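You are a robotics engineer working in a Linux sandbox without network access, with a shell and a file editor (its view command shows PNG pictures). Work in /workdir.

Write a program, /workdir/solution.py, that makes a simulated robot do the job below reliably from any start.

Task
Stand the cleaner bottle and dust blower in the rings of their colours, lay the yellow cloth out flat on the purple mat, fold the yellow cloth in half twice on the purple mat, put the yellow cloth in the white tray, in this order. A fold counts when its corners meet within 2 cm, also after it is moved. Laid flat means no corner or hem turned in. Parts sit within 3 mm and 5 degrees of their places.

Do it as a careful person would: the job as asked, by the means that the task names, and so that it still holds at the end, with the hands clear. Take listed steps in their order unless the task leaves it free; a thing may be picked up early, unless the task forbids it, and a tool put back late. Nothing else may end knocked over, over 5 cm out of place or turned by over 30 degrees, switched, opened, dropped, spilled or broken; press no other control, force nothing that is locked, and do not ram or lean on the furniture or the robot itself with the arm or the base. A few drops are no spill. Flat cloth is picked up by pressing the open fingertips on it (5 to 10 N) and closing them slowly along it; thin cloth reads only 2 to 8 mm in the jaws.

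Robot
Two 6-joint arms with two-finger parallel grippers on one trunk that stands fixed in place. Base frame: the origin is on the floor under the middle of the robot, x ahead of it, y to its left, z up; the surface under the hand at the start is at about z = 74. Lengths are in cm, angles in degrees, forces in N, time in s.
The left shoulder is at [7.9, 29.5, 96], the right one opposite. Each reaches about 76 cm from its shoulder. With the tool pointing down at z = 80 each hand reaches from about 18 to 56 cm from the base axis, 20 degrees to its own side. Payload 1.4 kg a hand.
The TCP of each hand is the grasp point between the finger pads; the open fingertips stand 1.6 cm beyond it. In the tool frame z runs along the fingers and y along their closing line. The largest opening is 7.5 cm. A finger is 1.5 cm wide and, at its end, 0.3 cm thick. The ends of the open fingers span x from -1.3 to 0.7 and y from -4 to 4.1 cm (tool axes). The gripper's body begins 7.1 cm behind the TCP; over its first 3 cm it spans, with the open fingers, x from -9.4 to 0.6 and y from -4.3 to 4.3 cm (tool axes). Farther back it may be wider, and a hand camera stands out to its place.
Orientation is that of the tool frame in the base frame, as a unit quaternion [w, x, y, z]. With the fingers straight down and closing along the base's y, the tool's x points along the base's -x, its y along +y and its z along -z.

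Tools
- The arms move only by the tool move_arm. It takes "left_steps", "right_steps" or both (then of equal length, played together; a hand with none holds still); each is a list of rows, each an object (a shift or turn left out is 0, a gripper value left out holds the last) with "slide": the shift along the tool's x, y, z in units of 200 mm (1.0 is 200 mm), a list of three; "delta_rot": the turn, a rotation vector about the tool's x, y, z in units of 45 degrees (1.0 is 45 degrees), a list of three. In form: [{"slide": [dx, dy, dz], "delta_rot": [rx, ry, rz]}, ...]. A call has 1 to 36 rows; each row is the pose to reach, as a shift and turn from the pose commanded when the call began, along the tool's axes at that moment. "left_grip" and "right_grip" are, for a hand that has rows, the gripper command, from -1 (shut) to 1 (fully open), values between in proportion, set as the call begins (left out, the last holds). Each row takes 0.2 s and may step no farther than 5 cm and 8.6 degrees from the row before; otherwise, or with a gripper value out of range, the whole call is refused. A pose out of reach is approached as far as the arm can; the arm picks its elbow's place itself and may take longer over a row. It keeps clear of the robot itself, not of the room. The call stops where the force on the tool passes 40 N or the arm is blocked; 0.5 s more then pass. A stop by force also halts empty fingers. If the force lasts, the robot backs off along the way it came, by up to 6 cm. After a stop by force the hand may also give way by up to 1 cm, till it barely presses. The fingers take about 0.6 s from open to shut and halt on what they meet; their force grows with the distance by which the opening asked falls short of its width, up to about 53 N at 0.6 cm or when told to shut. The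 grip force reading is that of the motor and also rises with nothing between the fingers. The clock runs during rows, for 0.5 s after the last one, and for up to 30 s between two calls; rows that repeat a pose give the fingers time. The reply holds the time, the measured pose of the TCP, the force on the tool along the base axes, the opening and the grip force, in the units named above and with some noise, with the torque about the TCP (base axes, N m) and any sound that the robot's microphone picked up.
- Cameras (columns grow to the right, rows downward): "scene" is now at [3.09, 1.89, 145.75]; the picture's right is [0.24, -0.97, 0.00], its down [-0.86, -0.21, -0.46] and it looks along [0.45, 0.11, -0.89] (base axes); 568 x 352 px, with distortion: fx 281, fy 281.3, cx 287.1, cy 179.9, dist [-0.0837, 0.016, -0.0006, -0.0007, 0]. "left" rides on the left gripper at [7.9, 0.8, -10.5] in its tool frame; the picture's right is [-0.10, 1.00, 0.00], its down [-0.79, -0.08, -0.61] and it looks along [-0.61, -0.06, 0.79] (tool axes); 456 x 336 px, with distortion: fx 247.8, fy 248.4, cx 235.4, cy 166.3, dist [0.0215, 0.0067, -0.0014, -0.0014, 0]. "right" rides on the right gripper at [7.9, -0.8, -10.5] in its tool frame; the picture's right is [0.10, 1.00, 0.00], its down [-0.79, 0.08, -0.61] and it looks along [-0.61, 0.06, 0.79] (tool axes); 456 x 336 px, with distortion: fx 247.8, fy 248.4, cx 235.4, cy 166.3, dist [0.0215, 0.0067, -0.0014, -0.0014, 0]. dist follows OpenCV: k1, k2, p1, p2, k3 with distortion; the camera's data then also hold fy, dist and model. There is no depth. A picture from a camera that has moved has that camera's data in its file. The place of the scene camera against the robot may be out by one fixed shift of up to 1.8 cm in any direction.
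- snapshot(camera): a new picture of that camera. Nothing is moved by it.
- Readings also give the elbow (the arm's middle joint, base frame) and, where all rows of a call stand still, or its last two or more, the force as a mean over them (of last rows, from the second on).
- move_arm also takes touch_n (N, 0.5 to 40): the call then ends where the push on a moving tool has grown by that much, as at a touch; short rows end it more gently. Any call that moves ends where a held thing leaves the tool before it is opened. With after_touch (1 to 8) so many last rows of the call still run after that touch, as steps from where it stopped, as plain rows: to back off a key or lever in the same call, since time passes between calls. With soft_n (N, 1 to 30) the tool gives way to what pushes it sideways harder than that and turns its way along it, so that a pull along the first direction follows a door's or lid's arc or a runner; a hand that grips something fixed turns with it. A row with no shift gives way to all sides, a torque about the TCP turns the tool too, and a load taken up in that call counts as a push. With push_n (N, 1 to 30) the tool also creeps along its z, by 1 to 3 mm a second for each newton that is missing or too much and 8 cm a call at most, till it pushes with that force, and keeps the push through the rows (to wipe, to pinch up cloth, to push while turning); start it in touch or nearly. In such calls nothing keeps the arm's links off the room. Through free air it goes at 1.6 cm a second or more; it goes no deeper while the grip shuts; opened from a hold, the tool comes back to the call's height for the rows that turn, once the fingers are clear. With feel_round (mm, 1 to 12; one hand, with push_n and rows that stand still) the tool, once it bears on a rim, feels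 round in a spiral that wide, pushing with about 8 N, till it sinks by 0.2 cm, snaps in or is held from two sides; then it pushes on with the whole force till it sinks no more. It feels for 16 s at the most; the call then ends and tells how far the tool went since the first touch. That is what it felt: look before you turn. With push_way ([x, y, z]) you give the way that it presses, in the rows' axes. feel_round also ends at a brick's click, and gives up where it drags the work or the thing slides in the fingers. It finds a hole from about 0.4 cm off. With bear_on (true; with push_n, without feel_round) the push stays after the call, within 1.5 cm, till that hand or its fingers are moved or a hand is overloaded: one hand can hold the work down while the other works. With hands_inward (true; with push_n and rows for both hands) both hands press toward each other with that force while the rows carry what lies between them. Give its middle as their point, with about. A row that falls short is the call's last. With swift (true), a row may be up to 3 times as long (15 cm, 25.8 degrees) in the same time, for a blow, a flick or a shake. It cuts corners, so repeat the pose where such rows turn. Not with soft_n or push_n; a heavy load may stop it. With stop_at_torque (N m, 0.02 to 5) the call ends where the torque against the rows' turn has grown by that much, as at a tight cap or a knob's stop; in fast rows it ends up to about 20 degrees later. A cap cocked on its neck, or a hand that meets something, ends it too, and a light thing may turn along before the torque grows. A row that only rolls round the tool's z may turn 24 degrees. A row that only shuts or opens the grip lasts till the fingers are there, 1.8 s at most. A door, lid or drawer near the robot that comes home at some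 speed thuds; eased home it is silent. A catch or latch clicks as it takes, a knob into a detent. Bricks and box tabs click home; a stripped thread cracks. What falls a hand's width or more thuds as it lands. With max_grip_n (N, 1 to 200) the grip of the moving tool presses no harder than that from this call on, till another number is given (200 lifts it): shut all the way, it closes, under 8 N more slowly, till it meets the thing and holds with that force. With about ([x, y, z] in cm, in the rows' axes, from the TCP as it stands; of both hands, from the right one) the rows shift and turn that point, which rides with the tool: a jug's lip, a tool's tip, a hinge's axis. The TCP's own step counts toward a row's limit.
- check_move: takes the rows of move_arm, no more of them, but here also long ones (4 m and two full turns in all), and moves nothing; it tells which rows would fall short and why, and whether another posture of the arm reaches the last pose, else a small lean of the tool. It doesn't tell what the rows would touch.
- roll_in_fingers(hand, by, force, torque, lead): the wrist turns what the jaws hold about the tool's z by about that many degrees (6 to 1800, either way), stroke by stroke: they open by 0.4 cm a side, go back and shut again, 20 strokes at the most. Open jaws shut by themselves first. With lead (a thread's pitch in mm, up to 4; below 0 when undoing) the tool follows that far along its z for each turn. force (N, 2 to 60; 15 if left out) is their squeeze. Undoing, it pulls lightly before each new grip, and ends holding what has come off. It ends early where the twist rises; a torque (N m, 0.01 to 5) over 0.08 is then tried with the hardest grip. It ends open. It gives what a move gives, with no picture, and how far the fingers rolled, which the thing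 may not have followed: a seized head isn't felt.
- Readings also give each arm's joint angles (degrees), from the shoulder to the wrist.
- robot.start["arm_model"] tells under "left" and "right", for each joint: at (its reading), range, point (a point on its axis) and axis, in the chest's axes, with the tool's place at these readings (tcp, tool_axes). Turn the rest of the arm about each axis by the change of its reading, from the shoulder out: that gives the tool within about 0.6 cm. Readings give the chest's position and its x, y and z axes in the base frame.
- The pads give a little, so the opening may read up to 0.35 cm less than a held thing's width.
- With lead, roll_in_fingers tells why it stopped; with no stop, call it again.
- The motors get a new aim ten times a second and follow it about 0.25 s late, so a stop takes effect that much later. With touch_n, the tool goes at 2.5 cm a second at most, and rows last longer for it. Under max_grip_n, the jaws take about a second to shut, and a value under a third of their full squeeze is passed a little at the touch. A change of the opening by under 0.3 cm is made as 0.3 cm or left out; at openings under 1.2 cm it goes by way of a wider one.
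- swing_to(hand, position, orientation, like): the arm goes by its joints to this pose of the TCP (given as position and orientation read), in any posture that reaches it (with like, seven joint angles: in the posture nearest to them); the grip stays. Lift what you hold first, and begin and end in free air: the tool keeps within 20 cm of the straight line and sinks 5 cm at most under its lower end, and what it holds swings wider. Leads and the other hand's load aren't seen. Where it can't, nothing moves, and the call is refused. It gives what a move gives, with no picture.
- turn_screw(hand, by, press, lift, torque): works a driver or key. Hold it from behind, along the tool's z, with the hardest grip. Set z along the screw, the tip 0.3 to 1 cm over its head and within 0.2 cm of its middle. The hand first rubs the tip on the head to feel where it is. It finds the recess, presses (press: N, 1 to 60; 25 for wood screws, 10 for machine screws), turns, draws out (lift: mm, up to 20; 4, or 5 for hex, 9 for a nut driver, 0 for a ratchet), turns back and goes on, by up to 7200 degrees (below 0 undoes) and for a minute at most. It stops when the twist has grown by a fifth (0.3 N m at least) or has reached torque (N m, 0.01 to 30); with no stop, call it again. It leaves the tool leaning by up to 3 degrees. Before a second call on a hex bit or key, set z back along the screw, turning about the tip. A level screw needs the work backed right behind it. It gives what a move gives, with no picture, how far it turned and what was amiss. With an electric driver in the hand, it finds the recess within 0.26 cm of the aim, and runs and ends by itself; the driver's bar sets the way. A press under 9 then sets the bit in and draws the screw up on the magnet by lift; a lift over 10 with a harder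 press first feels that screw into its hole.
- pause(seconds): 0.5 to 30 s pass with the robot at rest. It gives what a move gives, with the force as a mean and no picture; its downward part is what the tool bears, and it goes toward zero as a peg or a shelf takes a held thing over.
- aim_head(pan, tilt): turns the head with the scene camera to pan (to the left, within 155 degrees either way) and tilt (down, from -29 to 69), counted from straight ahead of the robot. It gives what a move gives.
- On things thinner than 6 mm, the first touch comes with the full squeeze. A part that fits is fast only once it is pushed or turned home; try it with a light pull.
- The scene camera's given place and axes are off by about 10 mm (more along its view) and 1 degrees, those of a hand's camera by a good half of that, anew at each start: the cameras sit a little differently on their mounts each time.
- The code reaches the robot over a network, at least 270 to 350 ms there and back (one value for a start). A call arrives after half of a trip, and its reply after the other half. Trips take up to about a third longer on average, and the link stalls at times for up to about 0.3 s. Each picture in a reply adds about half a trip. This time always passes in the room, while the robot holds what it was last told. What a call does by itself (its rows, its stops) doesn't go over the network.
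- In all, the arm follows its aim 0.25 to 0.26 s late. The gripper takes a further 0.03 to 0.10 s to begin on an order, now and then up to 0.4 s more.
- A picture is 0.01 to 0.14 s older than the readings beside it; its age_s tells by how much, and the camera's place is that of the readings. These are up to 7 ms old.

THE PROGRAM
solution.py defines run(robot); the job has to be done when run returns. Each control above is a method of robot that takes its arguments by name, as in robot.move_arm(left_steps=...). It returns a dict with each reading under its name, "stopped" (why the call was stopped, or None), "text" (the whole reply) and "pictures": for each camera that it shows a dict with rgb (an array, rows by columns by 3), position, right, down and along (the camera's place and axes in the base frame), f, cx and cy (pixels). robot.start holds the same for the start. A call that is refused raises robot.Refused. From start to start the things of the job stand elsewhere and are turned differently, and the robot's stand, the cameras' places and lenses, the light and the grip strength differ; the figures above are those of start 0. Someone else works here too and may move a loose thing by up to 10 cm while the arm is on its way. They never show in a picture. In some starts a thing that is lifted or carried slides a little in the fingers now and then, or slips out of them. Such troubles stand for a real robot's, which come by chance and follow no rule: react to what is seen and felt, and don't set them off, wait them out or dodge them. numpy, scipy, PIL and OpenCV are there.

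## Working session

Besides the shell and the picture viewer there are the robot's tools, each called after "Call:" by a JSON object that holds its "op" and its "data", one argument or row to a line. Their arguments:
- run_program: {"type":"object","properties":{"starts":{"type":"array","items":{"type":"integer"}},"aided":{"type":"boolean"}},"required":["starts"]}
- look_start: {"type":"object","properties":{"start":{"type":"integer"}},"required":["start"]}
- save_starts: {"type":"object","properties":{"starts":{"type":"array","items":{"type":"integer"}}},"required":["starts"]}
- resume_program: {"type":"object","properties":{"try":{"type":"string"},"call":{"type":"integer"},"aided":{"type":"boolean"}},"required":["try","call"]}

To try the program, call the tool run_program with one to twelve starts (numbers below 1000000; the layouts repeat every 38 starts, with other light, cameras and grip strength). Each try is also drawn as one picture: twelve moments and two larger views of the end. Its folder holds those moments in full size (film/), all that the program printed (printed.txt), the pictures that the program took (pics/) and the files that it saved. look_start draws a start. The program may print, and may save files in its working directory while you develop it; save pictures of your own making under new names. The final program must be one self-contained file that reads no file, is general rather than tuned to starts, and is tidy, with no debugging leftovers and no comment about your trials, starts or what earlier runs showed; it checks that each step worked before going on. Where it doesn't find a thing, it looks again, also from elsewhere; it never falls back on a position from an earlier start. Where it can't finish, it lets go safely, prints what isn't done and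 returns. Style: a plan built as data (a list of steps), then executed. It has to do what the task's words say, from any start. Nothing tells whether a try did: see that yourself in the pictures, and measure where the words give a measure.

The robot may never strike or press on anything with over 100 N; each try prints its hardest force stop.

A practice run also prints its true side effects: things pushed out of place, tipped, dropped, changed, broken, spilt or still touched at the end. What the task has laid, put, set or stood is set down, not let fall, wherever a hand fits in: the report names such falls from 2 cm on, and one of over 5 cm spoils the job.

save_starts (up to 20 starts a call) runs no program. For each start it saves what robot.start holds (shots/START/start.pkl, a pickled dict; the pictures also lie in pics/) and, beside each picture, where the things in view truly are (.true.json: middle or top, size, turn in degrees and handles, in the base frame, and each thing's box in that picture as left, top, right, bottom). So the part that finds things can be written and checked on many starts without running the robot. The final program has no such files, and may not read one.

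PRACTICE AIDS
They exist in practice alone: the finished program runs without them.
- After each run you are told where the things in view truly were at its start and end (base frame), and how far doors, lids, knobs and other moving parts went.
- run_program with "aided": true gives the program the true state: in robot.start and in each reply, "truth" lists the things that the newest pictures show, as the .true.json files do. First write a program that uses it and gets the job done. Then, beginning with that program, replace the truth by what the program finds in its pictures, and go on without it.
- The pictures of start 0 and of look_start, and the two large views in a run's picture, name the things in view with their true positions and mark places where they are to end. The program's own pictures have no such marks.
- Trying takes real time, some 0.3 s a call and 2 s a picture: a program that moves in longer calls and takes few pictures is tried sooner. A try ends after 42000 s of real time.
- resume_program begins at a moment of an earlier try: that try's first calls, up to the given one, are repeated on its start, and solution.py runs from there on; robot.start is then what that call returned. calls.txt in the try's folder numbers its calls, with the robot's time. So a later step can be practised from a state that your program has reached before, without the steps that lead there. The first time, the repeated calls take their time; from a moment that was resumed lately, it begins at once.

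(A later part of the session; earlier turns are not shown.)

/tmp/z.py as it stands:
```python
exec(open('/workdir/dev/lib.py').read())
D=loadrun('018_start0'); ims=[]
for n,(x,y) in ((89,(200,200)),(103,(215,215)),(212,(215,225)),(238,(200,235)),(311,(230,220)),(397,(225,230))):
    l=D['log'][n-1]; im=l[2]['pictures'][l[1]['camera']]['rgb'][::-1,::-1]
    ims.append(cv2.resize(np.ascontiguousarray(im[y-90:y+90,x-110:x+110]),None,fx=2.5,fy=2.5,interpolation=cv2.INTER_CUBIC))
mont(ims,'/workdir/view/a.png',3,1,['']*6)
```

```bash
cd /workdir; cat src/50_sheet.py src/60_job.py src/90_plan.py
```

```text
# ---------------------------------------------------------------- the cloth in a picture

SIDE = 35.4
DIAGONAL = SIDE * math.sqrt(2)
INSET = 1.5             # from a hem to the middle of a pinch whose ridge crosses it


def own_fingers(view):
    """Mask of what a hand's own fingers and body hide from its camera."""
    mask = np.zeros(view.hue.shape, np.uint8)
    if view.name in HANDS:
        finger = np.array([(x, view.gap / 2 + y, z) for z, xs, ys in ((TIP, (-0.8, 0.7), (0, 0.4)), (-7, (-9.4, 0.7), (0, 2.4)))
                           for x in xs for y in ys])
        body = np.array([(x, y, z) for x in (-9.4, 0.7) for y in (-6.2, 6.2) for z in (-6.8, -9)])
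        for part in (finger, finger * [1, -1, 1], body):
            pixels = view.project(view.hand_pose[0] + part @ view.hand_pose[1].T)
            cv2.fillConvexPoly(mask, cv2.convexHull(np.clip(pixels, -2000, 2000).astype(np.int32)), 1)
    return cv2.dilate(mask, np.ones((13, 13)))


class Sheet:
    """The outline of the cloth on the table, anticlockwise, as one picture shows it."""

    SPACING = 0.25

    def __init__(self, view, survey, height=0.2):
        pixels = np.argwhere(view.colour("yellow"))[:, ::-1]
        x, y = survey.to_mat(view.on_plane(pixels, survey.table)).T
        mask = np.zeros(view.hue.shape, np.uint8)
        mask[pixels[:, 1], pixels[:, 0]] = (np.abs(x) < MAT[0] / 2 + 0.5) & (np.abs(y) < 53)
        patches = outlines(cv2.morphologyEx(mask, cv2.MORPH_OPEN, np.ones((3, 3))), 150)
        if not patches:
            raise Setback("the yellow cloth is not in sight")
        patches.sort(key=lambda outline: -cv2.contourArea(outline.astype(np.float32)))
        patches = [self.traced(view, pixels, survey.table + height) for pixels in patches]
        self.points, self.sure = patches[0][:, :2], patches[0][:, 2] > 0.99
        self.share = cv2.contourArea(self.points.astype(np.float32)) / SIDE ** 2
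        self.borders = np.vstack([np.c_[rows[:, :2], -outward(rows[:, :2]), rows[:, 3]][rows[:, 2] > 0.99] for rows in patches])

    def traced(self, view, pixels, z):
        """Evenly spaced points of an outline, with whether each is a true edge and whether the mat lies beyond it."""
        normals = outward(pixels, 2)
        pixels = steepest(view.smooth @ np.float32([0.5, 0.5, -1]), pixels, -normals, 2)[0]
        sure = view.shows(pixels, 4) & (sample(own_fingers(view), pixels) == 0)
        rows = np.c_[view.on_plane(pixels, z)[:, :2].clip(-150, 150), sure, sample(view.colour("purple"), pixels + 4 * normals)]
        if cv2.contourArea(rows[:, :2].astype(np.float32), True) < 0:
            rows = rows[::-1]
        along = np.cumsum(length(rows[:, :2] - np.roll(rows[:, :2], 1, 0)))
        return np.array([np.interp(np.arange(0, along[-1], self.SPACING), along, column, period=along[-1]) for column in rows.T]).T

    def extreme(self, way):
        """Index of the point that lies farthest along a way."""
        return (self.points @ way).argmax()

    def tip_near(self, place, way):
        """The point that stands out farthest along a way near a place, or that place if none is to be seen."""
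        close = (length(self.points - place) < 5) & self.sure
        index = np.where(close, self.points @ way, -np.inf).argmax()
        return self.points[index] if close[np.arange(index - 2, index + 3) % len(close)].all() else place

    def inner_points(self):
        """Points inside of the outline, the farthest from it first."""
        points, contour = self.points.mean(0) + grid(18, 2), self.points.astype(np.float32)
        depths = np.array([cv2.pointPolygonTest(contour, point.tolist(), True) for point in points])
        return points[np.argsort(-depths)[:(depths > 2).sum()]]

    def side_grip(self, index, other_end, side, least):
        """Where to pinch the side that leaves a hem's end, beyond what is turned in there, and how far that is from the hem."""
        tip, out = self.points[index], unit(self.points[index] - other_end)
        depths, widths = ((self.points[(index + side * np.arange(90)) % len(self.points)] - tip) @ np.c_[side * left_of(out), out]).T
        margins = least + np.arange(0, 3.1, 0.5)
        before, width, beyond = (np.interp(margins + step, np.maximum.accumulate(depths), widths) for step in (-2, 0, 2))
        best = np.maximum(beyond - before, 1.2).argmin()
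        return tip + margins[best] * side * left_of(out) + (width[best] - INSET) * out, margins[best]

    def hems(self, index, span=4.0):
        """The directions in which the outline leaves one of its points."""
        steps = round(span / self.SPACING)
        return [unit(self.points[(index + way * steps) % len(self.points)] - self.points[index]) for way in (1, -1)]

    def corner(self, index, span=4.0):
        """A point of the outline, the way into the cloth from it and its inner angle."""
        ahead, back = self.hems(index, span)
        angle = (bearing(back) - bearing(ahead)) % 360
        return self.points[index], heading(bearing(ahead) + angle / 2), angle

    def tips(self):
        """Indices of the points that stand out, the sharpest first."""
        found = []
        for index in sorted({self.extreme(heading(way)) for way in range(0, 360, 15)}, key=lambda k: max(self.corner(k)[2], 60)):
            if self.sure[index] and all(length(self.points[index] - self.points[known]) > 3 for known in found):
                found.append(index)
        return found

    def bulge(self, first, last):
        """How far the outline from one point on to another strays from their chord."""
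        points = self.points[np.arange(first, first + (last - first) % len(self.points) + 1) % len(self.points)]
        return np.abs((points - points[0]) @ left_of(unit(points[-1] - points[0]))).max()

    def edge_offset(self, place, inward, reach, on_mat=False):
        """How far inward of a place the edge runs that has the cloth on that side."""
        across, along = ((self.borders[:, :2] - place) @ np.c_[inward, left_of(inward)]).T
        near = (np.abs(across) < reach) & (np.abs(along) < 1.6) & (self.borders[:, 2:4] @ inward > 0.8)
        near &= self.borders[:, 4] >= 0.5 * on_mat
        if near.sum() < 4:
            raise Setback("the yellow cloth is not where it was seen")
        return np.median(across[near])


class Quad:
    """The four straight edges that fit an outline best."""

    def __init__(self, sheet, yaw):
        box = cv2.boxPoints(cv2.minAreaRect(sheet.points.astype(np.float32)))
        yaw += wrap(bearing(box[1] - box[0]) - yaw, 90)
        indices = [sheet.extreme(heading(yaw + way)) for way in (-135, -45, 45, 135)]
        self.tips = tips = sheet.points[indices]
        self.angles = np.array([sheet.corner(index, 3)[2] for index in indices])
        normals, offsets = [], []
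        for a, b in zip(tips, np.roll(tips, -1, 0)):
            along, across = ((sheet.points - a) @ np.c_[unit(b - a), left_of(unit(b - a))]).T
            points = np.vstack([a, b, sheet.points[(np.abs(across) < 2.5) & (along > 1) & (along < length(b - a) - 1)]])
            line = cv2.fitLine(points.astype(np.float32), cv2.DIST_L1, 0, 0.01, 0.01).ravel().astype(float)
            normals.append(left_of(line[:2]) * np.sign(line[:2] @ (b - a)))
            offsets.append(normals[-1] @ line[2:])
        normals, offsets = np.array(normals), np.array(offsets)
        # Anticlockwise from the near right corner; the sides are the right, far, left and near one.
        self.corners = np.array([np.linalg.lstsq(normals[[k - 1, k]], offsets[[k - 1, k]], rcond=None)[0] for k in range(4)])
        self.sides = length(np.roll(self.corners, -1, 0) - self.corners)
        self.middle = self.corners.mean(0)
        self.left = unit(self.corners[2:].sum(0) - self.corners[:2].sum(0))
        self.ahead = -left_of(self.left)
        self.ragged = np.abs((sheet.points @ normals.T - offsets).min(1)).max()
        self.blunt = length(sheet.points - self.corners[:, None]).min(1)

    def hems(self, k):
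        return unit(self.corners[[(k + 1) % 4, k - 1]] - self.corners[k])

    def measures(self, depth, width, leeway):
        """Whether its sides are as long as given."""
        return np.abs(self.sides - [depth, width, depth, width]).max() < leeway


def bare_hem(view, z, middle, way, ends):
    """How far the lower hem of a fold stands out at two places along it, or None; the upper hem shows as a dark line."""
    along, across = np.arange(-14, 14.1, 0.5), np.arange(-3, 8, 0.05)
    pixels = view.project(at(middle + along[:, None, None] * left_of(way) + across[:, None] * way, z))
    light = sample(view.rgb @ np.float32([0.5, 0.5, 0]), pixels) + 1
    yellow = sample(view.colour("yellow"), pixels) > 0.5
    seen = (yellow[:, :120].sum(1) > 10) & ~yellow[:, 0] & view.shows(pixels[:, 40]) & (sample(own_fingers(view), pixels[:, 70]) == 0)
    if seen.sum() < 20:
        raise Setback("the yellow cloth is not where it was seen")
    dips = 1 - light / cv2.morphologyEx(light, cv2.MORPH_CLOSE, np.ones((1, 15)))
    dips = np.array([np.roll(row, -first)[:100] for row, first in zip(dips[seen], yellow[seen].argmax(1))])
    dips[:, :4] = 0
    dips = cv2.GaussianBlur(np.minimum(dips, 0.3), (9, 1), 2)
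    lines = grid(3.5, 0.05) + 1
    at_along = lines.mean(1)[:, None] + np.diff(lines) * along[seen] / np.diff(ends)
    scores = dips[np.arange(len(dips)), np.clip(np.round(at_along / 0.05).astype(int), 0, 99)].mean(1)
    return lines[scores.argmax()] - 0.2 if scores.max() > 0.06 else None


# ---------------------------------------------------------------- the job

# Poses for the survey: distance from the arm's base, bearing from the mat's middle, height, turn, lean.
LOOKS = [(30, 0, 27, 0, 15), (33, -16, 22, 60, 10), (40, 0, 29, 35, 35), (41, 8, 21, 75, 5), (50, 0, 22, 0, 30),
         (41, -8, 21, -75, 5), (40, 0, 29, -35, 35), (33, 16, 22, -60, 10), (26, 0, 21, 0, -8)]

PLATE = np.array([17.5, 42.0, 88.0])            # how far the robot's own plate reaches ahead, aside and up
# How far a way rises over its higher end and swerves to its left; None leaves that to the joints.
DETOURS = [(None, 0), (0, 0), (4, 0), (None, 5), (None, -5), (0, 7), (0, -7), (0, None), (8, 0), (0, 13), (0, -13), (12, 0), (6, 10), (6, -10)]
ARMS_APART = 3.5                                # the robot keeps its arms this far from each other


def box_distance(beyond):
    """Distance from a box, given how far points lie beyond its faces."""
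    return length(np.maximum(beyond, 0)) + np.minimum(beyond.max(-1), 0)


class Worker:
    """Moves and looks that every step of the job needs."""

    def __init__(self, robot):
        self.rig = Rig(robot)
        self.arms = self.rig.arms
        self.survey = Survey(self.rig)
        self.poses = {}         # where the bottle and the blower were last seen
        self.tray = None        # its middle and turn

    @property
    def table(self):
        return self.survey.table

    def parked(self, hand):
        way = self.survey.mat_yaw + (42 if hand == "left" else -12)
        return at(self.arms[hand].linkage.base + 19 * heading(way), self.table + 26), facing(way, 7)

    def is_parked(self, hand):
        return length(self.arms[hand].pose[0] - self.parked(hand)[0]) < 3.5

    def park(self, *hands):
        """Gets hands out of the way; where one has crossed to the other's side, the farther one goes first."""
        hands = sorted(hands or HANDS, key=lambda hand: -self.arms[hand].pose[0][0])
        crossed = any(SIGN[hand] * self.arms[hand].pose[0][1] < -5 for hand in hands)
        for group in [hands] * (not crossed) + [[hand] for hand in hands] * 2:
            ways = {hand: self.route(hand, self.parked(hand)) for hand in group if not self.is_parked(hand)}
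            if ways:
                self.rig.move(ways, opening=JAWS)

    def in_tray(self, spot, height=TRAY_FLOOR):
        return at(self.tray[0] + turn([0, 0, self.tray[1]])[:2, :2] @ spot, self.table + height)

    def free_space(self, points, ignore):
        """Distance of each point from all on and round the table that a hand must not hit."""
        height = points[:, 2] - self.table
        x, y = self.survey.to_mat(points).T
        gaps = [MAT[0] / 2 - x, y + 52,
                box_distance(np.c_[points[:, 0], np.abs(points[:, 1]), points[:, 2]] - PLATE)]
        gaps += [box_distance(np.c_[length(points[:, :2] - arm.linkage.base) - 7, points[:, 2] - 104]) for arm in self.arms.values()]
        if self.tray:
            x, y = ((points[:, :2] - self.tray[0]) @ turn([0, 0, self.tray[1]])[:2, :2]).T
            rim = box_distance(np.abs(np.c_[x, y]) - TRAY / 2)
            walls = np.minimum(np.abs(rim), np.maximum(np.abs(x - 8.6), rim))
            gaps.append(box_distance(np.c_[walls - 0.3, height - TRAY_RIM - 0.8]))
        for thing, (base, frame) in self.poses.items():
            if thing is not ignore:
                local = (points - base) @ frame
                gaps.append(box_distance(np.c_[length(local[:, :2]) - thing.radius, local[:, 2] - thing.height, -local[:, 2]]))
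        return np.min(gaps, 0)

    def margin(self, hand, poses, ignore=None, load=None):
        """The least room, in cm, that the hand and the joints have at these poses; a load is a thing and its hold."""
        balls = [hand_balls()]
        if load:
            ignore, (base, frame) = load
            balls.append([(*(base + frame[:, 2] * level), ignore.radius) for level in np.arange(1.5, ignore.height - 1, 2.5)])
        balls = np.vstack(balls)
        points = np.vstack([position + balls[:, :3] @ axes.T for position, axes in poses])
        may_touch = np.tile(balls[:, 2] > -3, len(poses))
        gaps = np.minimum(self.free_space(points, ignore), points[:, 2] - self.table + 2.5 * may_touch)
        arm, neighbour = self.arms[hand], self.arms[other(hand)]
        beside = neighbour.balls(neighbour.goal)
        return min((gaps - np.tile(balls[:, 3], len(poses))).min(),
                   *(min(arm.slack(pose) / 4, room_between(arm.balls(pose), beside) - ARMS_APART) for pose in poses))

    def route(self, hand, goal, load=None):
        """Way points to a pose: straight if that is clear, else over or round what stands in the way."""
        arm = self.arms[hand]
        start = arm.goal
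        joints = [arm.linkage.inverse(*pose) for pose in (start, goal)]
        side = at(unit(left_of(goal[0][:2] - start[0][:2])), 0)
        enough = min(2.5, self.margin(hand, [start, goal], load=load) - 0.1)
        tried = []
        for rise, aside in DETOURS:
            way = []
            for share in (0.12, 0.3, 0.5, 0.7, 0.88):
                position, axes = arm.linkage.forward(joints[0] + (joints[1] - joints[0]) * share)
                if aside is not None:
                    position = between(start, goal, share)[0] + side * aside * math.sin(math.pi * share) ** 0.5
                if rise is not None:
                    position[2] = max(start[0][2], goal[0][2]) + rise
                way.append((position, axes))
            way.append(goal)
            tried.append((self.margin(hand, [row[0] for row in in_steps([start], zip(way), 3, 20)], load=load), way))
            if tried[-1][0] >= enough:
                return way
        return max(tried, key=lambda entry: entry[0])[1]

    def travel(self, hand, goal, load=None, **options):
        return self.rig.move({hand: self.route(hand, goal, load)}, **options)

    def tips(self, hand):
        """Where the fingertips of a hand were last sent, with the tool's axes."""
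        position, axes = self.arms[hand].goal
        return position + TIP * axes[:, 2], axes

    def reaching(self, hand, tips):
        """The tool's pose for given fingertips, pitched outward and turned back as far as the arm's reach and wrist demand."""
        arm = self.arms[hand]
        hinge = at(heading(arm.bearing_to(tips[0]) - 90), 0)
        tried = []
        for pitch in range(95):
            axes = turn(hinge * pitch) @ tips[1]
            roll = arm.linkage.inverse(tips[0] - TIP * axes[:, 2], axes)[5] - arm.offsets[5]
            axes = axes @ turn(UP * arm.linkage.sign * (np.clip(roll, *(arm.linkage.limits[5] + [7.5, -7.5])) - roll))
            pose = tips[0] - TIP * axes[:, 2], axes
            tried.append((arm.slack(pose), pose))
            if tried[-1][0] > 7:
                break
        return max(tried, key=lambda entry: entry[0])[1]

    def sweep(self, ways, step=2.2, **options):
        """Moves the fingertips of the hands through their way points at an even pace."""
        rows = in_steps([self.tips(hand) for hand in ways], zip(*ways.values()), step, 6)
        ways = {hand: [self.reaching(hand, tips) for tips in way] for hand, way in zip(ways, zip(*rows))}
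        return self.rig.move(ways, step=4.5, **options)

    def find_mat(self):
        view = self.survey.view("scene", self.rig.robot.start["pictures"]["scene"])
        for pan in (None, 0, -40, 40):
            if pan is not None:
                self.rig.call("aim_head", pan=pan, tilt=58)
                view = self.survey.look("scene")
            if self.survey.find_mat(view):
                return
        raise Trouble("the purple mat is not in sight")

    def calibrate(self):
        survey = self.survey
        self.find_mat()
        self.park()
        self.rig.call("aim_head", pan=bearing(survey.from_mat([0, 3])), tilt=60)
        view = survey.look("scene")
        survey.find_mat(view)
        survey.add(view)
        for hand, arm in self.arms.items():
            views = []
            for reach, swing, height, twist, lean in LOOKS:
                way = arm.bearing_to(survey.mat_middle) + swing
                pose = at(arm.linkage.base + reach * heading(way), self.table + height), facing(way + twist, lean)
                if arm.slack(pose) > 2:
                    self.rig.move({hand: pose}, hold=1)
                    views.append(survey.look(hand))
                    survey.add(views[-1])
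            survey.add_fingers(views)
            self.park(hand)
        if survey.solve() > 1.5:
            raise Trouble("the cameras do not agree on the mat's place")

    def overview(self):
        """A picture of the bench with both arms out of the way."""
        self.park()
        return self.survey.look("scene")

    def locate_tray(self, view):
        near = self.tray or (self.survey.from_mat([-14, 36]), self.survey.mat_yaw)
        score, middle, yaw = find_tray(view, self.table, *near)
        if score > 0.09:
            self.tray = middle, yaw
        return score > 0.09


# ---------------------------------------------------------------- the plan

# What is to be done, by whom and how, and how many steps to go back after a setback.
Step = collections.namedtuple("Step", "words hand act arguments back")
PLAN = [Step("stand the cleaner bottle in the blue ring", Stander, Stander.stand, (BOTTLE,), 0),
        Step("stand the dust blower in the red ring", Stander, Stander.stand, (BLOWER,), 0),
        Step("lay the yellow cloth flat on the mat", Spreader, Spreader.spread, (), 0),
        Step("fold the yellow cloth in half", Folder, Folder.fold_once, (), 1),
        Step("fold the yellow cloth in half again", Folder, Folder.fold_twice, (), 2),
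        Step("put the yellow cloth in the tray", Folder, Folder.draw_into_tray, (), 3)]
SETBACKS = 4


def run(robot):
    worker = Worker(robot)
    crafts = {kind: kind(worker) for kind in (Stander, Spreader, Folder)}
    done, setbacks = 0, 0
    try:
        worker.calibrate()
        while done < len(PLAN):
            step = PLAN[done]
            try:
                getattr(crafts[step.hand], step.act.__name__)(*step.arguments)
                done += 1
            except Setback as setback:
                crafts[step.hand].put_down()
                setbacks += 1
                if setbacks > SETBACKS:
                    raise Trouble(setback)
                done -= step.back
    except (Trouble, robot.Refused) as trouble:
        print(f"Stopped: {trouble}. Not done: {'; '.join(step.words for step in PLAN[done:])}.")
    worker.park()
```

```bash
cd /workdir; sed -n 1,250p src/80_cloth.py
```

```text
# ---------------------------------------------------------------- handling the cloth

PINCH = 4.0             # the opening from which the cloth is pinched up
TIP_DEPTH = 3.5         # from a corner to the middle of a pinch that has both fingers on the cloth
GATHER = 4.5            # the opening from which a line across the cloth is pinched up
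FIRM = 10               # the push that keeps both fingertips from slipping on the cloth
ROUNDS = 14             # how often the cloth is laid down anew at most, till it lies flat
SQUARE = SIDE / 2 * np.array([(-1, -1), (1, -1), (1, 1), (-1, 1)])
NEAR, FAR, LEFT, RIGHT = [3, 0], [2, 1], [2, 3], [0, 1]     # the corners that the left and the right hand take for a hem
BLUNT = 1.3             # how far the outline may stay from a corner of a flat cloth
FLAP = 2.7              # a corner that is turned in by less than this does not fall out by its weight
MARGIN = 8.0            # from a hem to the line by which the cloth is laid down
EMPTY = 0.08            # the opening under which the jaws hold nothing


class Draper:
    """Pinches up the cloth, carries it over the mat and lets go of it."""

    def __init__(self, worker):
        self.worker = worker
        self.rig, self.survey, self.arms = worker.rig, worker.survey, worker.arms
        self.held = set()

    def survey_bench(self):
        """Looks at the cloth and chooses the line along which it is laid: before the robot, on the mat, clear of the tray."""
        view = self.worker.overview()
        self.worker.locate_tray(view)
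        x, y = self.survey.to_mat(np.mean([arm.linkage.base for arm in self.arms.values()], 0))
        tray = self.survey.to_mat(self.worker.tray[0])[1] - TRAY[1] / 2
        middle = min(np.clip(y, -4.5, 2), tray - SIDE / 2 - 2)
        self.origin = np.array([x - 6, middle])
        self.near = -MAT[0] / 2 - self.origin[0]
        self.wall, self.mat_side, self.robot_line, self.tray_side = np.array([-52, -MAT[1] / 2, y, tray]) - middle
        return Sheet(view, self.survey)

    def spot(self, ahead, aside):
        return self.survey.from_mat(self.origin + [ahead, aside])

    def on_bench(self, point):
        return self.survey.to_mat(point) - self.origin

    def on_mat(self, points):
        """Whether points lie on the mat or, where the tray leaves too little of it free, just beside it."""
        ahead, aside = self.on_bench(points).T
        return ahead.min() > self.near and aside.min() > min(self.mat_side, -SIDE / 2 - 2.4) and aside.max() < self.tray_side - 0.5

    def above(self, point, height, axes):
        """Fingertips at a height over a point."""
        return at(point, self.worker.table + height), axes

    def tips(self, hand, ahead, aside, height, yaw, lean=8, tilt=0):
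        """Fingertips over a spot of the bench, tilted its forward way; the yaw counts from there, as far as the wrist turns."""
        spot = self.spot(ahead, aside)
        way = self.arms[hand].bearing_to(spot)
        axes = facing(way + np.clip(wrap(self.survey.mat_yaw + yaw - way), -105, 105), lean)
        return self.above(spot, height, turn(at(heading(self.survey.mat_yaw - 90), 0) * tilt) @ axes)

    def touching(self, point, axes, height):
        """The tool's pose that has the fingertips at a height over a point."""
        return at(point, self.worker.table + height) - TIP * axes[:, 2], axes

    def place_of(self, hand):
        return self.worker.tips(hand)[0][:2]

    def fingertips(self, hand):
        position, axes = self.arms[hand].pose
        return position + TIP * axes[:, 2]

    def height(self, hand):
        return self.fingertips(hand)[2] - self.worker.table

    def sheet(self, camera="scene", height=0.2):
        return Sheet(self.survey.look(camera), self.survey, height)

    def postures(self, hand, point, ridge, twists=(0, 12, -12, 25, -25)):
        """Ways to pinch at a point, facing along the ridge that is to rise, the best first: merit and the tool's axes."""
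        options = []
        for twist in twists:
            for lean in (-20, -8, 0, 8, 16, 24, 31, 38, 44):
                axes = facing(bearing(ridge) + twist, lean)
                margin = self.worker.margin(hand, [self.touching(point, axes, height) for height in (0, 7)])
                options.append((min(margin, 1.5) - 0.03 * abs(wrap(twist, 180)) - 0.01 * abs(lean - 8), axes))
        return sorted(options, key=lambda option: -option[0])

    def pair_postures(self, points, ridges, **wishes):
        """Merit and axes of the best way for both hands to pinch at once."""
        options = [[(merit, axes, self.arms[hand].balls(self.touching(points[hand], axes, 0)))
                    for merit, axes in self.postures(hand, points[hand], ridges[hand], **wishes)[:14]] for hand in HANDS]
        pairs = [((a[0], b[0], min(room_between(a[2], b[2]) - ARMS_APART - 2, 1.5)), a[1], b[1]) for a in options[0] for b in options[1]]
        merits, *axes = max(pairs, key=lambda pair: 2 * min(pair[0]) + sum(pair[0]))
        return min(merits), dict(zip(HANDS, axes))

    def hover(self, points, axes, height=6.0, opening=PINCH):
        """Brings the fingers over their points, the nearer one first unless the other hand is in its way."""
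        goals = {hand: self.touching(point, axes[hand], height) for hand, point in points.items()}
        for hand in sorted(goals, key=lambda hand: (self.worker.margin(hand, [goals[hand]]) < 0, goals[hand][0][0])):
            if not self.worker.travel(hand, goals[hand], opening=opening, hold=1, max_grip_n=200):
                raise Setback("the hands do not get at the yellow cloth")

    def bear_down(self, hands, force, shifts=None, step=0.8, **options):
        """Keeps the fingertips pressed on the table, at rest or while they slide."""
        down = unit(np.mean([self.arms[hand].told[1].T @ -UP for hand in hands], 0))
        self.rig.move({hand: shifted(self.arms[hand].goal, at(shifts[hand], 0) if shifts else 0) for hand in hands},
                      step=step, push_n=force, push_way=down.tolist(), **options)

    def settle(self, hands, force):
        """Lowers the fingertips till they bear on what is under them."""
        for _ in range(4):
            before = {hand: self.height(hand) for hand in hands}
            self.bear_down(hands, force, hold=3)
            if all(before[hand] - self.height(hand) < 0.3 for hand in hands):
                return

    def press(self, points, axes, force, stack=0.0):
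        """Sets the fingertips down on the cloth."""
        for height, step in ((2.4, 2), (0.7, 0.8)):
            self.rig.move({hand: self.touching(points[hand], axes[hand], stack + height) for hand in points}, step=step, exact=True)
        self.settle(points, force)

    def slide(self, shifts, force=4, step=0.8):
        """Slides the pressed fingertips, and the top layer of the cloth with them; friction makes the arms trail their command."""
        goals = {hand: self.fingertips(hand)[:2] + shift for hand, shift in shifts.items()}
        ways, ahead = {hand: unit(shift) for hand, shift in shifts.items()}, {hand: -length(shift) for hand, shift in shifts.items()}
        for share in (1, 0.6, 0.6, 0.6, 0.6, 0.6, 0.6, 0.6):
            rests = {hand: (goal - self.fingertips(hand)[:2]) @ ways[hand] for hand, goal in goals.items()}
            rests = {hand: max(share * rest, 0.3) for hand, rest in rests.items() if rest > 0.15 and ahead[hand] < 2.5}
            if not rests:
                break
            self.bear_down(rests, force, {hand: rest * ways[hand] for hand, rest in rests.items()}, step, hold=1)
            ahead.update({hand: ahead[hand] + rest for hand, rest in rests.items()})
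        self.bear_down(ways, force, {hand: -0.6 * max(ahead[hand], 0) * way for hand, way in ways.items()})

    def pinch(self, points, axes, forces=(7, FIRM)):
        """Presses the open fingertips on the cloth and closes them along it; where that leaves them empty, once more."""
        for force in forces:
            self.press(points, axes, force)
            self.bear_down(points, force, hold=7, opening=0)
            self.held.update(points)
            if not self.worker.sweep({hand: [self.above(self.place_of(hand), 1.8, axes[hand])] for hand in points}, step=1):
                self.rig.grip(points, 0)
            points = {hand: points[hand] for hand in points if self.arms[hand].gap < EMPTY}
            if not points:
                return
            self.held.difference_update(points)
            self.rig.grip(points, PINCH + 1)
        raise Setback("the fingers came up empty")

    def carry(self, ways, **options):
        if not self.worker.sweep(ways, **options) or any(self.arms[hand].gap < EMPTY for hand in self.held):
            raise Setback("the yellow cloth did not come along")

    def rise(self, hands, height=8.0):
        self.held.difference_update(hands)
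        self.worker.sweep({hand: [shifted(self.worker.tips(hand), up * UP) for up in (1.5, height)] for hand in hands})

    def lower(self, hands, height):
        self.worker.sweep({hand: [self.above(self.place_of(hand), height, self.worker.tips(hand)[1])] for hand in hands},
                          step=0.6, exact=True)

    def release(self, *hands):
        """Lets go just over the table, so that no fold is pressed into the cloth."""
        self.lower(hands, 1.2)
        self.rig.grip(hands, PINCH)
        self.rise(hands)

    def put_down(self):
        """Lays down whatever the hands still hold, and gets them clear of it."""
        holding = [hand for hand in HANDS if hand in self.held and self.arms[hand].gap >= EMPTY]
        for hand in HANDS:
            if hand not in holding and not self.worker.is_parked(hand):
                self.rig.grip([hand], PINCH)
                self.rise([hand], max(2, 10 - self.height(hand)))
                self.worker.park(hand)
        if holding:
            middle = self.on_bench(np.mean([self.place_of(hand) for hand in holding], 0))
            shift = self.spot(*np.clip(middle, (32, self.wall + 28), (52, self.tray_side - 18))) - self.spot(*middle)
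            self.worker.sweep({hand: [self.above(self.place_of(hand) + shift, height, self.worker.tips(hand)[1])
                                      for height in (max(self.height(hand), 7), 2)] for hand in holding})
            self.release(*holding)
        self.held.clear()


class Spreader(Draper):
    """Lays the cloth out flat. A fold that is pressed stays in it, so corners are left to hang and to trail."""

    def middle(self):
        return self.on_bench((self.place_of("left") + self.place_of("right")) / 2)

    def apart(self):
        return length(self.place_of("left") - self.place_of("right"))

    def carry_pair(self, stations, yaws, **options):
        """Carries the cloth between both hands; a station gives ahead, aside, height, their distance and their tilt."""
        self.carry({hand: [self.tips(hand, ahead, aside + SIGN[hand] * span / 2, height, yaw, tilt=tilt)
                           for ahead, aside, height, span, tilt in stations] for hand, yaw in zip(HANDS, yaws)}, **options)

    def take(self, hand, point, axes):
        self.hover({hand: point}, {hand: axes})
        self.pinch({hand: point}, {hand: axes})

    def take_heap(self, hand, sheet, attempt):
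        """Pinches the heap well inside its outline, if the hand gets there."""
        for point in sheet.inner_points()[attempt % 3::3]:
            merit, axes = self.postures(hand, point, heading(self.arms[hand].bearing_to(point) - 20))[0]
            if merit > 0.5:
                self.take(hand, point, axes)
                return True
        return False

    def take_tip(self, tip, inward):
        """Pinches a tip of the outline with the right hand, facing out of the cloth, after a look from close by."""
        merit, axes = self.postures("right", tip + TIP_DEPTH * inward, -inward, (0, 12, -12, 25, -25, 40, -40))[0]
        if merit < -0.5:
            raise Setback("no hand gets at the yellow cloth")
        self.hover({"right": tip + TIP_DEPTH * inward}, {"right": axes}, 5)
        self.pinch({"right": self.sheet("right").tip_near(tip, -inward) + TIP_DEPTH * inward}, {"right": axes})

    def fetch(self):
        """Lifts the cloth with the left hand and lays it where the right one gets at it."""
        here = self.on_bench(self.place_of("left"))
        self.carry({"left": [self.tips("left", *here, 20, -20), self.tips("left", 34, min(here[1], 12), 46, -30),
                             self.tips("left", 34, 6, 30, -30), self.tips("left", 36, -10, 3, -40)]})
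        self.release("left")

    def trail(self):
        """Lets the cloth hang from the right hand and trails it over the bench; a corner ends farthest from the hand."""
        start = np.array([38.0, min(self.tray_side - 11, 17)])
        yaw = -math.degrees(math.asin(min((start[1] - self.wall - 14) / 52, 1)))
        start[0] -= 14 * heading(yaw)[0]
        here = self.on_bench(self.place_of("right"))
        self.carry({"right": [shifted(self.worker.tips("right"), 9 * UP), self.tips("right", *(here + start) / 2, 36, 0, 25),
                              self.tips("right", *start, 51, yaw, 35)]}, step=2.8, hold=4)
        self.carry({"right": [self.tips("right", *(start + far * heading(yaw)), height, yaw, lean)
                              for far, height, lean in ((7, 45, 35), (41, 8, 15), (52, 2.5, 8))]})

    def change_ends(self, sheet):
        """Lets go of the trailed cloth and pinches its farthest tip instead."""
        tip, inward, _ = sheet.corner(length(sheet.points - self.place_of("right")).argmax())
        self.release("right")
        self.take_tip(tip, inward)

    def take_shoulder(self, failed):
        """Trails the cloth till it is as long as its diagonal, so that a corner is held, and pinches it with the left hand too."""
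        for _ in range(5):
            self.trail()
            sheet = self.sheet()
            if length(sheet.points - self.place_of("right")).max() > DIAGONAL - 9:
                taken = self.take_second(self.shoulders(sheet), failed)
```

```bash
cd /workdir; sed -n 250,470p src/80_cloth.py; cat dev/z.py dev/e96.py dev/b.sh
```

```text
                taken = self.take_second(self.shoulders(sheet), failed)
                if taken:
                    return failed + taken
            self.change_ends(sheet)
            failed = []
        raise Setback("no corner of the yellow cloth is to be found")

    def shoulders(self, sheet):
        """Places for the left hand where the trailed cloth is widest, about a hem's length from the right one, with their merit."""
        held, found = self.place_of("right"), []
        distances = length(sheet.points - held)
        for side in (1, -1):
            way = side * left_of(unit(sheet.points[distances.argmax()] - held))
            shoulder = sheet.points[np.where((distances > 25) & (distances < SIDE), sheet.points @ way, -np.inf).argmax()]
            found.append((min((shoulder - held) @ way, 10), shoulder - 2.4 * way + 1.5 * unit(held - shoulder)))
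        return found

    def next_corners(self, sheet):
        """Places for the left hand at a corner that lies at the near end of a hem from the right one, with their merit."""
        held, found = self.place_of("right"), []
        for index in sheet.tips():
            tip, _, angle = sheet.corner(index)
            if 27 < length(tip - held) < SIDE + 1 and angle < 120 and self.on_bench(tip)[0] < self.on_bench(held)[0] - 18:
                found.append((-self.on_bench(tip)[1] / 5, sheet.side_grip(index, held, -1, 5.5)[0]))
        return found

    def take_second(self, places, failed=()):
        """Pinches the best of some places with the left hand, facing the right one, but none where that has failed; gives the place."""
        options = [(worth, point, *self.postures("left", point, self.place_of("right") - point)[0]) for worth, point in places
                   if all(length(point - known) > 5 for known in failed)]
        options = [(worth + 3 * merit, point, axes) for worth, point, merit, axes in options if merit > -0.5]
        if options:
            _, point, axes = max(options, key=lambda option: option[0])
            self.take("left", point, axes)
            return [point]
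        return []

    def lay_roughly(self):
        """Hangs the cloth up between both hands and lays it down away from the robot; the left hand lets go."""
        span, yaws = self.apart() + 0.5, (-80, -60)
        near, aside = max(self.near + 2, 25), min(self.tray_side - 12 - span / 2, 0)
        pivot, shares = self.place_of("right"), np.array([0.33, 0.67, 1])
        ways = self.survey.mat_yaw + 110 + (1 - shares) * wrap(bearing(self.place_of("left") - pivot) - self.survey.mat_yaw - 110)
        self.carry({hand: [self.above(pivot + reach * heading(way), 12 * share, self.worker.tips(hand)[1]) for way, share in zip(ways, shares)]
                    for hand, reach in zip(HANDS, (span - 1, 0))})
        self.carry_pair([(near + 3, aside, 39, span - 0.5, 0), (near, aside, 37, span, 0)], yaws, hold=4)
        self.carry_pair([(near + 1, aside, 33, span, 0), (near + 27, aside, 7, span, 15), (61, aside, 2, span - 0.3, 20)], yaws)
        self.release("left")
        self.worker.park("left")

    def open_out(self, sheet, attempt):
        """Gets a corner of the heap into the right hand and lays the cloth down by that and a second place, till a hem lies clean."""
        if not self.take_heap("right", sheet, attempt):
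            if not self.take_heap("left", sheet, attempt):
                raise Setback("no hand gets at the yellow cloth")
            return self.fetch()
        places, failed = [], []
        for _ in range(5):
            if not self.take_second(places):
                failed = self.take_shoulder(failed)
            self.lay_roughly()
            sheet = self.sheet()
            if any(flaw < 1.5 and way < 0 for flaw, way, _ in self.hems_of(sheet)):
                break
            places = self.next_corners(sheet)
        self.release("right")

    def hems_of(self, sheet):
        """Stretches of the outline that may be the near or the far hem, the cleanest first: flaw, the way out across it, its ends."""
        tips, found = sheet.tips(), []
        for ends in itertools.permutations(tips, 2):
            chord = np.diff(self.on_bench(sheet.points[list(ends)]), axis=0)[0]
            if 26 < length(chord) < SIDE + 2 and abs(unit(chord)[1]) > 0.7 and sheet.bulge(*ends) < 6:
                angles = sum(max(abs(sheet.corner(index)[2] - 95) - 15, 0) for index in ends)
                found.append((max(SIDE - 2 - length(chord), 0) + max(sheet.bulge(*ends) - 1.6, 0) + angles / 10, np.sign(chord[1]), ends))
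        return sorted(found)

    def lay(self, way, margin, flip):
        """Hangs the cloth up by a line near a hem and lays it down that way, away from the robot or toward it.

        The hands go back as the margin lands, so that its hem trails too; this leaves a pleat behind it."""
        span, leaf, drag, yaws = min(self.apart() + 2, SIDE - 2.5), SIDE - margin, margin + 3, (-90, 90)
        free = max(self.near + 19.5, 44.8) - way * SIDE / 2
        end, tilt = free + way * (leaf - 0.55 * drag), 33 * way
        back = end - 0.58 * margin * way
        lifted = [(*(self.middle() - [6 * way * (-1) ** flip, 0]), 12, self.apart(), 0)]
        self.carry_pair(lifted + [(free + 4.5 * way, 0, leaf + 3, span, 0), (free - 4.5 * way, 0, leaf + 2, span, 0)], yaws, hold=3)
        self.carry_pair([(free - 3.5 * way, 0, leaf - 1.5, span, 0), (free + way * (leaf - drag - 2.5), 0, drag + 1, span, tilt),
                         (end, 0, drag, span, tilt)], yaws, step=1.8)
        self.carry_pair([(end, 0, margin - 0.5, span, tilt), (back, 0, margin - 4.5, span, tilt), (back, 0, 2.2, span, tilt)], yaws, step=1.2)
        self.rig.grip(HANDS, 3)
        self.worker.sweep({hand: [shifted(self.worker.tips(hand), at(-2 * way * heading(self.survey.mat_yaw), 2.5))] for hand in HANDS})
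        self.rise(HANDS)

    def lay_by_hem(self, sheet, lays):
        """Lays the cloth down anew by the cleanest hem that the hands get at, and draws that hem to its place.

        A small flap that could not be stroked out lies underneath, so then the cloth is turned over."""
        options = []
        for flaw, way, ends in self.hems_of(sheet)[:4]:
            grips = [sheet.side_grip(index, sheet.points[far], side, MARGIN) for index, far, side in zip(ends, ends[::-1], (-1, 1))]
            points = {hand: point for hand, (point, _) in zip(HANDS, grips[::-int(way)])}
            merit, axes = self.pair_postures(points, {hand: points[other(hand)] - points[hand] for hand in HANDS}, twists=(0, 12, -12))
            if merit > 0 and flaw < 6:
                options.append((flaw + 0.2 * way + 0.5 * lays.count(way), way, np.mean([margin for _, margin in grips]), points, axes))
        if not options:
            return False
        _, way, margin, points, axes = min(options, key=lambda option: option[0])
        flip = bool(lays) and sheet.share > 0.9 and BLUNT < Quad(sheet, self.survey.mat_yaw).blunt.max() < FLAP
        way *= (-1) ** flip
        lays.append(way)
        self.hover(points, axes, 4, GATHER)
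        self.pinch(points, axes, (FIRM, FIRM))
        self.lay(way, margin, flip)
        self.stretch(Quad(self.survey_bench(), self.survey.mat_yaw), FAR if way > 0 else NEAR)
        return True

    def square_for(self, tips, pair):
        """The corners of the flat cloth in a good place, as near as can be to most of these tips; a near or far pair hardly counts."""
        model, trust = SQUARE @ [1, 1j], np.array([0.01 if k in pair and pair in (NEAR, FAR) else 1 for k in range(4)])
        tips, weights = self.on_bench(tips) @ [1, 1j], trust
        for _ in range(12):
            middle, centre = np.average([tips, model], 1, weights)
            spin = np.exp(1j * np.clip(np.angle(weights @ ((tips - middle) * np.conj(model - centre))), -0.13, 0.13))
            square = middle + (model - centre) * spin
            weights = trust / np.maximum(np.abs(square - tips), 0.4)
        square = np.c_[square.real, square.imag]
        square += np.minimum([66, min(self.tray_side - 1.5, SIDE / 2 + 4)] - square.max(0), 0)
        square += np.maximum([max(self.near + 1.2, 24), max(self.mat_side + 1, -SIDE / 2 - 4)] - square.min(0), 0)
        return np.array([self.spot(*corner) for corner in square])

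    def stretch(self, quad, pair):
        """Presses on two corners and draws them taut and then to where they belong, which pulls the pleats out."""
        square = self.square_for(quad.tips, pair)
        outward = unit(square - square.mean(0))[pair]
        beyond = np.maximum(((quad.tips - quad.corners)[pair] * outward).sum(1, keepdims=True), 0)
        points, shifts = quad.tips[pair] - (1.85 + np.minimum(beyond, 0.8)) * outward, (square - quad.tips)[pair] + 0.5 * outward
        ends = dict(zip(HANDS, points + shifts))
        merit, axes = self.pair_postures(ends, {hand: end - self.arms[hand].linkage.base for hand, end in ends.items()},
                                         twists=(0, 25, -25, 50, -50))
        if merit < 0:
            return False
        self.hover(dict(zip(HANDS, points)), axes, 5, 0)
        self.press(dict(zip(HANDS, points)), axes, 4, 0.3)
        along = unit(points[0] - points[1])
        taut = np.outer(shifts @ along, along)
        for part in (taut, shifts - taut):
            self.slide(dict(zip(HANDS, part)))
        self.rise(HANDS, 6)
        return True

    def smooth(self, quad, k):
        """Pins the cloth with one fingertip and strokes a corner out with the other by opening the hand."""
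        hand, corner, out = HANDS[k < 2], quad.corners[k], -unit(quad.hems(k).sum(0))
        merit, axes = self.postures(hand, corner - 3 * out, left_of(out), (0, 15, -15, 30, -30, 180, 165, -165, 150, -150))[0]
        if merit < 0:
            return False
        way = unit(axes[:2, 1]) * np.sign(axes[:2, 1] @ out)
        axes = turn(at(left_of(way), 0) * -2) @ axes
        start = corner - 6.8 * way - 0.7 * np.clip(-8 * axes[2, 0], -1, 1) * axes[:2, 0]
        self.hover({hand: start}, {hand: axes}, 4, 0)
        self.press({hand: start}, {hand: axes}, 5)
        for opening in (2.5, 5, JAWS):
            self.bear_down([hand], 5, {hand: start + opening / 2 * way - self.fingertips(hand)[:2]}, 0.7, hold=1, opening=opening)
        self.rise([hand], 5)
        return True

    def remedies(self, quad, lays):
        """What may be done about the flaws of a cloth that lies open, each with how much it promises."""
        short = SIDE - length(np.roll(quad.tips, -1, 0) - quad.tips)
        if short.max() > 15 or quad.blunt.max() > 4:
            return []
        found = [(2 * blunt, self.smooth, k) for k, blunt in enumerate(quad.blunt) if BLUNT < blunt and (blunt < FLAP or lays > 2)]
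        for pair in (NEAR, FAR, LEFT, RIGHT):
            square = self.square_for(quad.tips, pair)
            needs = (square - quad.tips)[pair]
            gain = (needs * unit(square - square.mean(0))[pair]).sum() + 0.5 * length(needs).sum()
            gain += SIDE - length(np.subtract(*quad.tips[pair]))
            if gain > 2 and quad.blunt[pair].max() < FLAP and (pair in (NEAR, FAR) or min(short[0], short[2]) < 5):
                found.append((gain - 2, self.stretch, pair))
        return found

    def mend(self, sheet, lays, tried):
        """Tries the best remedy; one that has been tried is tried again only if the cloth has since come to lie more open."""
        quad = Quad(sheet, self.survey.mat_yaw)
        for _, act, place in sorted(self.remedies(quad, lays), key=lambda remedy: -remedy[0]):
            if sheet.share > tried.get((act, str(place)), 0) + 0.04:
                tried[act, str(place)] = sheet.share
                if act(quad, place):
                    return True
        return False

    def is_flat(self, sheet):
        """Whether the cloth lies flat on the mat, where it can be folded."""
        quad = Quad(sheet, self.survey.mat_yaw)
        ahead, aside = self.on_bench(quad.middle)
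        return (quad.measures(SIDE, SIDE, 1.1) and quad.ragged < 1.0 and quad.blunt.max() < BLUNT and self.on_mat(quad.corners) and
                40 < ahead < 51 and abs(aside) < 4.5 and abs(wrap(bearing(quad.ahead) - self.survey.mat_yaw)) < 12)

    def spread(self):
        heaps, lays, tried = 0, [], {}
        for _ in range(ROUNDS):
            try:
                sheet = self.survey_bench()
                if self.is_flat(sheet):
                    return
                if lays and sheet.share > 0.6 and self.mend(sheet, len(lays), tried):
                    continue
                tried = {}
                if not (sheet.share > 0.6 and self.lay_by_hem(sheet, lays)):
                    heaps, lays = heaps + 1, []
                    self.open_out(sheet, heaps - 1)
            except Setback:
                self.put_down()
        raise Trouble("the yellow cloth does not lie flat")
def report(d, tag, park=True):
    if park: d.worker.park()
    TAG[0] = tag; sheet = d.sheet(); q = Quad(sheet, d.survey.mat_yaw); dbg('>>', tag, 'share %.2f' % sheet.share, quad_text(d, q)); return sheet, q
def closeup(d, h, p, out, tag, height=4):
    p = p - 1.5 * out
    d.hover({h: p}, {h: d.postures(h, p, left_of(out), (0, 20, -20, 40, -40, 180, 160, -160, 140, -140))[0][1]}, height, JAWS); peek(tag, h)
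def sideview(d, ahead, aside, tag):
    p = d.spot(ahead, aside - 3)
    d.hover({'right': p}, {'right': facing(d.survey.mat_yaw + 90, 32)}, 4.5, JAWS); peek(tag, 'right')
def zhold(d, sheet, m):
    ends = [sheet.extreme(heading(d.survey.mat_yaw + w)) for w in (135, -135)]
    n = round(m / sheet.SPACING); N = len(sheet.points)
    edge = {h: sheet.points[(k - SIGN[h] * n) % N] for h, k in zip(HANDS, ends)}
    left = unit(edge['left'] - edge['right'])
    points = {h: edge[h] - 1.5 * s * left for h, s in SIGN.items()}
    axes = {h: facing(bearing(-s * left), 8) for h, s in SIGN.items()}
    d.hover(points, axes, 4, GATHER); d.pinch(points, axes, (FIRM, FIRM))
    apart = d.apart(); span = min(apart + 2, SIDE - 2.5); L = SIDE - m; Y = (-90, 90)
    d.carry_pair([(d.middle()[0] + 6, 0, 12, apart, 0), (58, 0, L + 3, span, 0), (67, 0, L + 2, span, 0)], Y, hold=3)
    return span, L, Y
def zlay(d, sheet, m, h, b, tilt, low=2.2, look=True):
    span, L, Y = zhold(d, sheet, m); x = 62.5 - L + .55 * h
    d.carry_pair([(66, 0, L - 1.5, span, 0), (62.5 - (L - h - 2.5), 0, h + 1, span, -tilt), (x, 0, h, span, -tilt)], Y, step=1.8)
    if look: peek('dragged', 'left')
    d.carry_pair([(x, 0, m - 0.5, span, -tilt), (x + b, 0, m - 4.5, span, -tilt), (x + b, 0, low, span, -tilt)], Y, step=1.2)
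    if look: peek('down', 'left')
    d.rig.grip(HANDS, 3); d.worker.sweep({k: [shifted(d.worker.tips(k), at(heading(d.survey.mat_yaw) * tilt / 15, 2.5))] for k in HANDS})
    d.rise(HANDS)
def pull(d, quad, inset=1.85, side=1.85, extra=0):
    pair = NEAR; square = d.square_for(quad.tips, pair); A = heading(d.survey.mat_yaw); Lf = left_of(A)
    outward = unit(square - square.mean(0))[pair]
    points = quad.tips[pair] + inset * A + np.outer([-side, side], Lf); shifts = (square - quad.tips)[pair] + 0.5 * outward - extra * A
    ends = dict(zip(HANDS, points + shifts))
    merit, axes = d.pair_postures(ends, {hand: end - d.arms[hand].linkage.base for hand, end in ends.items()}, twists=(0, 25, -25, 50, -50))
    d.hover(dict(zip(HANDS, points)), axes, 5, 0); d.press(dict(zip(HANDS, points)), axes, 4, 0.3)
    along = unit(points[0] - points[1]); taut = np.outer(shifts @ along, along)
    for part in (taut, shifts - taut): d.slide(dict(zip(HANDS, part)))
    d.rise(HANDS, 6)
def tips_now(tag, cam):
    peek(tag, cam); C = true_cloth()[0]; dbg('   ', tag, ' '.join('(%.1f %.1f %.1f)' % tuple(p) for p in C) if C is not None else ''); return C
def hands_text(d): return ' '.join('%s %s gap %.2f' % (h, (d.fingertips(h) - UP * d.worker.table).round(2), d.arms[h].gap) for h in HANDS)
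IDX = {}
def name_corners(d):
    C = true_cloth()[0]; m = C[:, :2].mean(0)
    for k, p in enumerate(C): IDX['TB'[int(p[0] > m[0])] + 'RL'[int(p[1] > m[1])]] = k
    dbg('corners', IDX)
def layers(tag):
    C = true_cloth()[0]; P = {n: C[k, :2] for n, k in IDX.items()}; left = unit(P['BL'] - P['BR']); A = np.c_[-left_of(left), left]
    dbg('>> %s L %s R %s lens T %.1f B %.1f z %s' % (tag, (P['TL'] - P['BL']) @ A, (P['TR'] - P['BR']) @ A, length(P['TL'] - P['TR']), length(P['BL'] - P['BR']), C[[IDX[n] for n in ('TL', 'BL', 'TR', 'BR')], 2]))
    return P, A
def side_views(d, q):
    for h, ks, yaw, tag in (('right', [0, 3], 0, 'hem'), ('right', [0, 0, 1], 55, 'rside'), ('left', [3, 3, 2], -100, 'lside')):
        try: d.hover({h: q.corners[ks].mean(0)}, {h: facing(bearing(q.ahead) + yaw, 25)}, 5, JAWS); peek(tag, h)
        except Setback: pass
def first_fold(d, bias, gather=GATHER, inset=INSET, looks=False):
    quad = d.lying(0, SIDE, SIDE, 1.6, "flat"); name_corners(d); w = d.worker
    points = {"left": quad.corners[2:].mean(0) - inset * quad.left - bias * quad.ahead, "right": quad.corners[:2].mean(0) + inset * quad.left - bias * quad.ahead}
    axes = {hand: facing(bearing(-sign * quad.left), 8) for hand, sign in SIGN.items()}
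    d.hover(points, axes, 4, gather); d.pinch(points, axes, (FIRM, FIRM)); dbg(hands_text(d))
    for h in HANDS * looks: tips_now('lifted', h)
    way = heading(d.survey.mat_yaw + FIRST_WAY)
    middle = d.spot(max(41.5, d.near + 20), min(d.robot_line + 4, d.tray_side - 20))
    d.fold(quad.ahead, middle + (HALF / 2 - 1.2 + bias) * way, way, 0)
def _middle(s, r, hand, place, inward, axes):
    C = true_cloth()[0]; t = ''
    if C is not None:
        K = C[np.argsort((C[:, :2] - place) @ inward)]; K = K[:2] if length(K[0] - K[3]) > 34 and abs((K[0] - K[3])[:2] @ inward) > 20 else K
        t = 'true along %.2f' % ((K[:, :2].mean(0) - place) @ left_of(inward))
    dbg('   middle', hand, 'along %.2f in %.2f' % ((r - place) @ left_of(inward), (r - place) @ inward), t)
after(Folder, 'middle_of', _middle)
_lying2 = Folder.lying
def lying(s, way, depth, width, leeway, what):
    try: return _lying2(s, way, depth, width, leeway, what)
    finally:
        if what == 'flat' and true_cloth()[0] is not None: name_corners(s)
        elif what == 'folded' and IDX: layers('strip')
Folder.lying = lying
PEEKS.clear()
def go(robot):
    w = resumed(robot, '120_start%d/stood' % start_number()); d = Folder(w)
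    d.fold_once(); save_state(w, 'strip')
run = guarded(go)
#!/bin/bash
cd /workdir; cat src/*.py dev/hooks.py dev/x.py dev/y.py ${2:+dev/$2.py} dev/$1.py > solution.py; python -m py_compile solution.py && echo built
```

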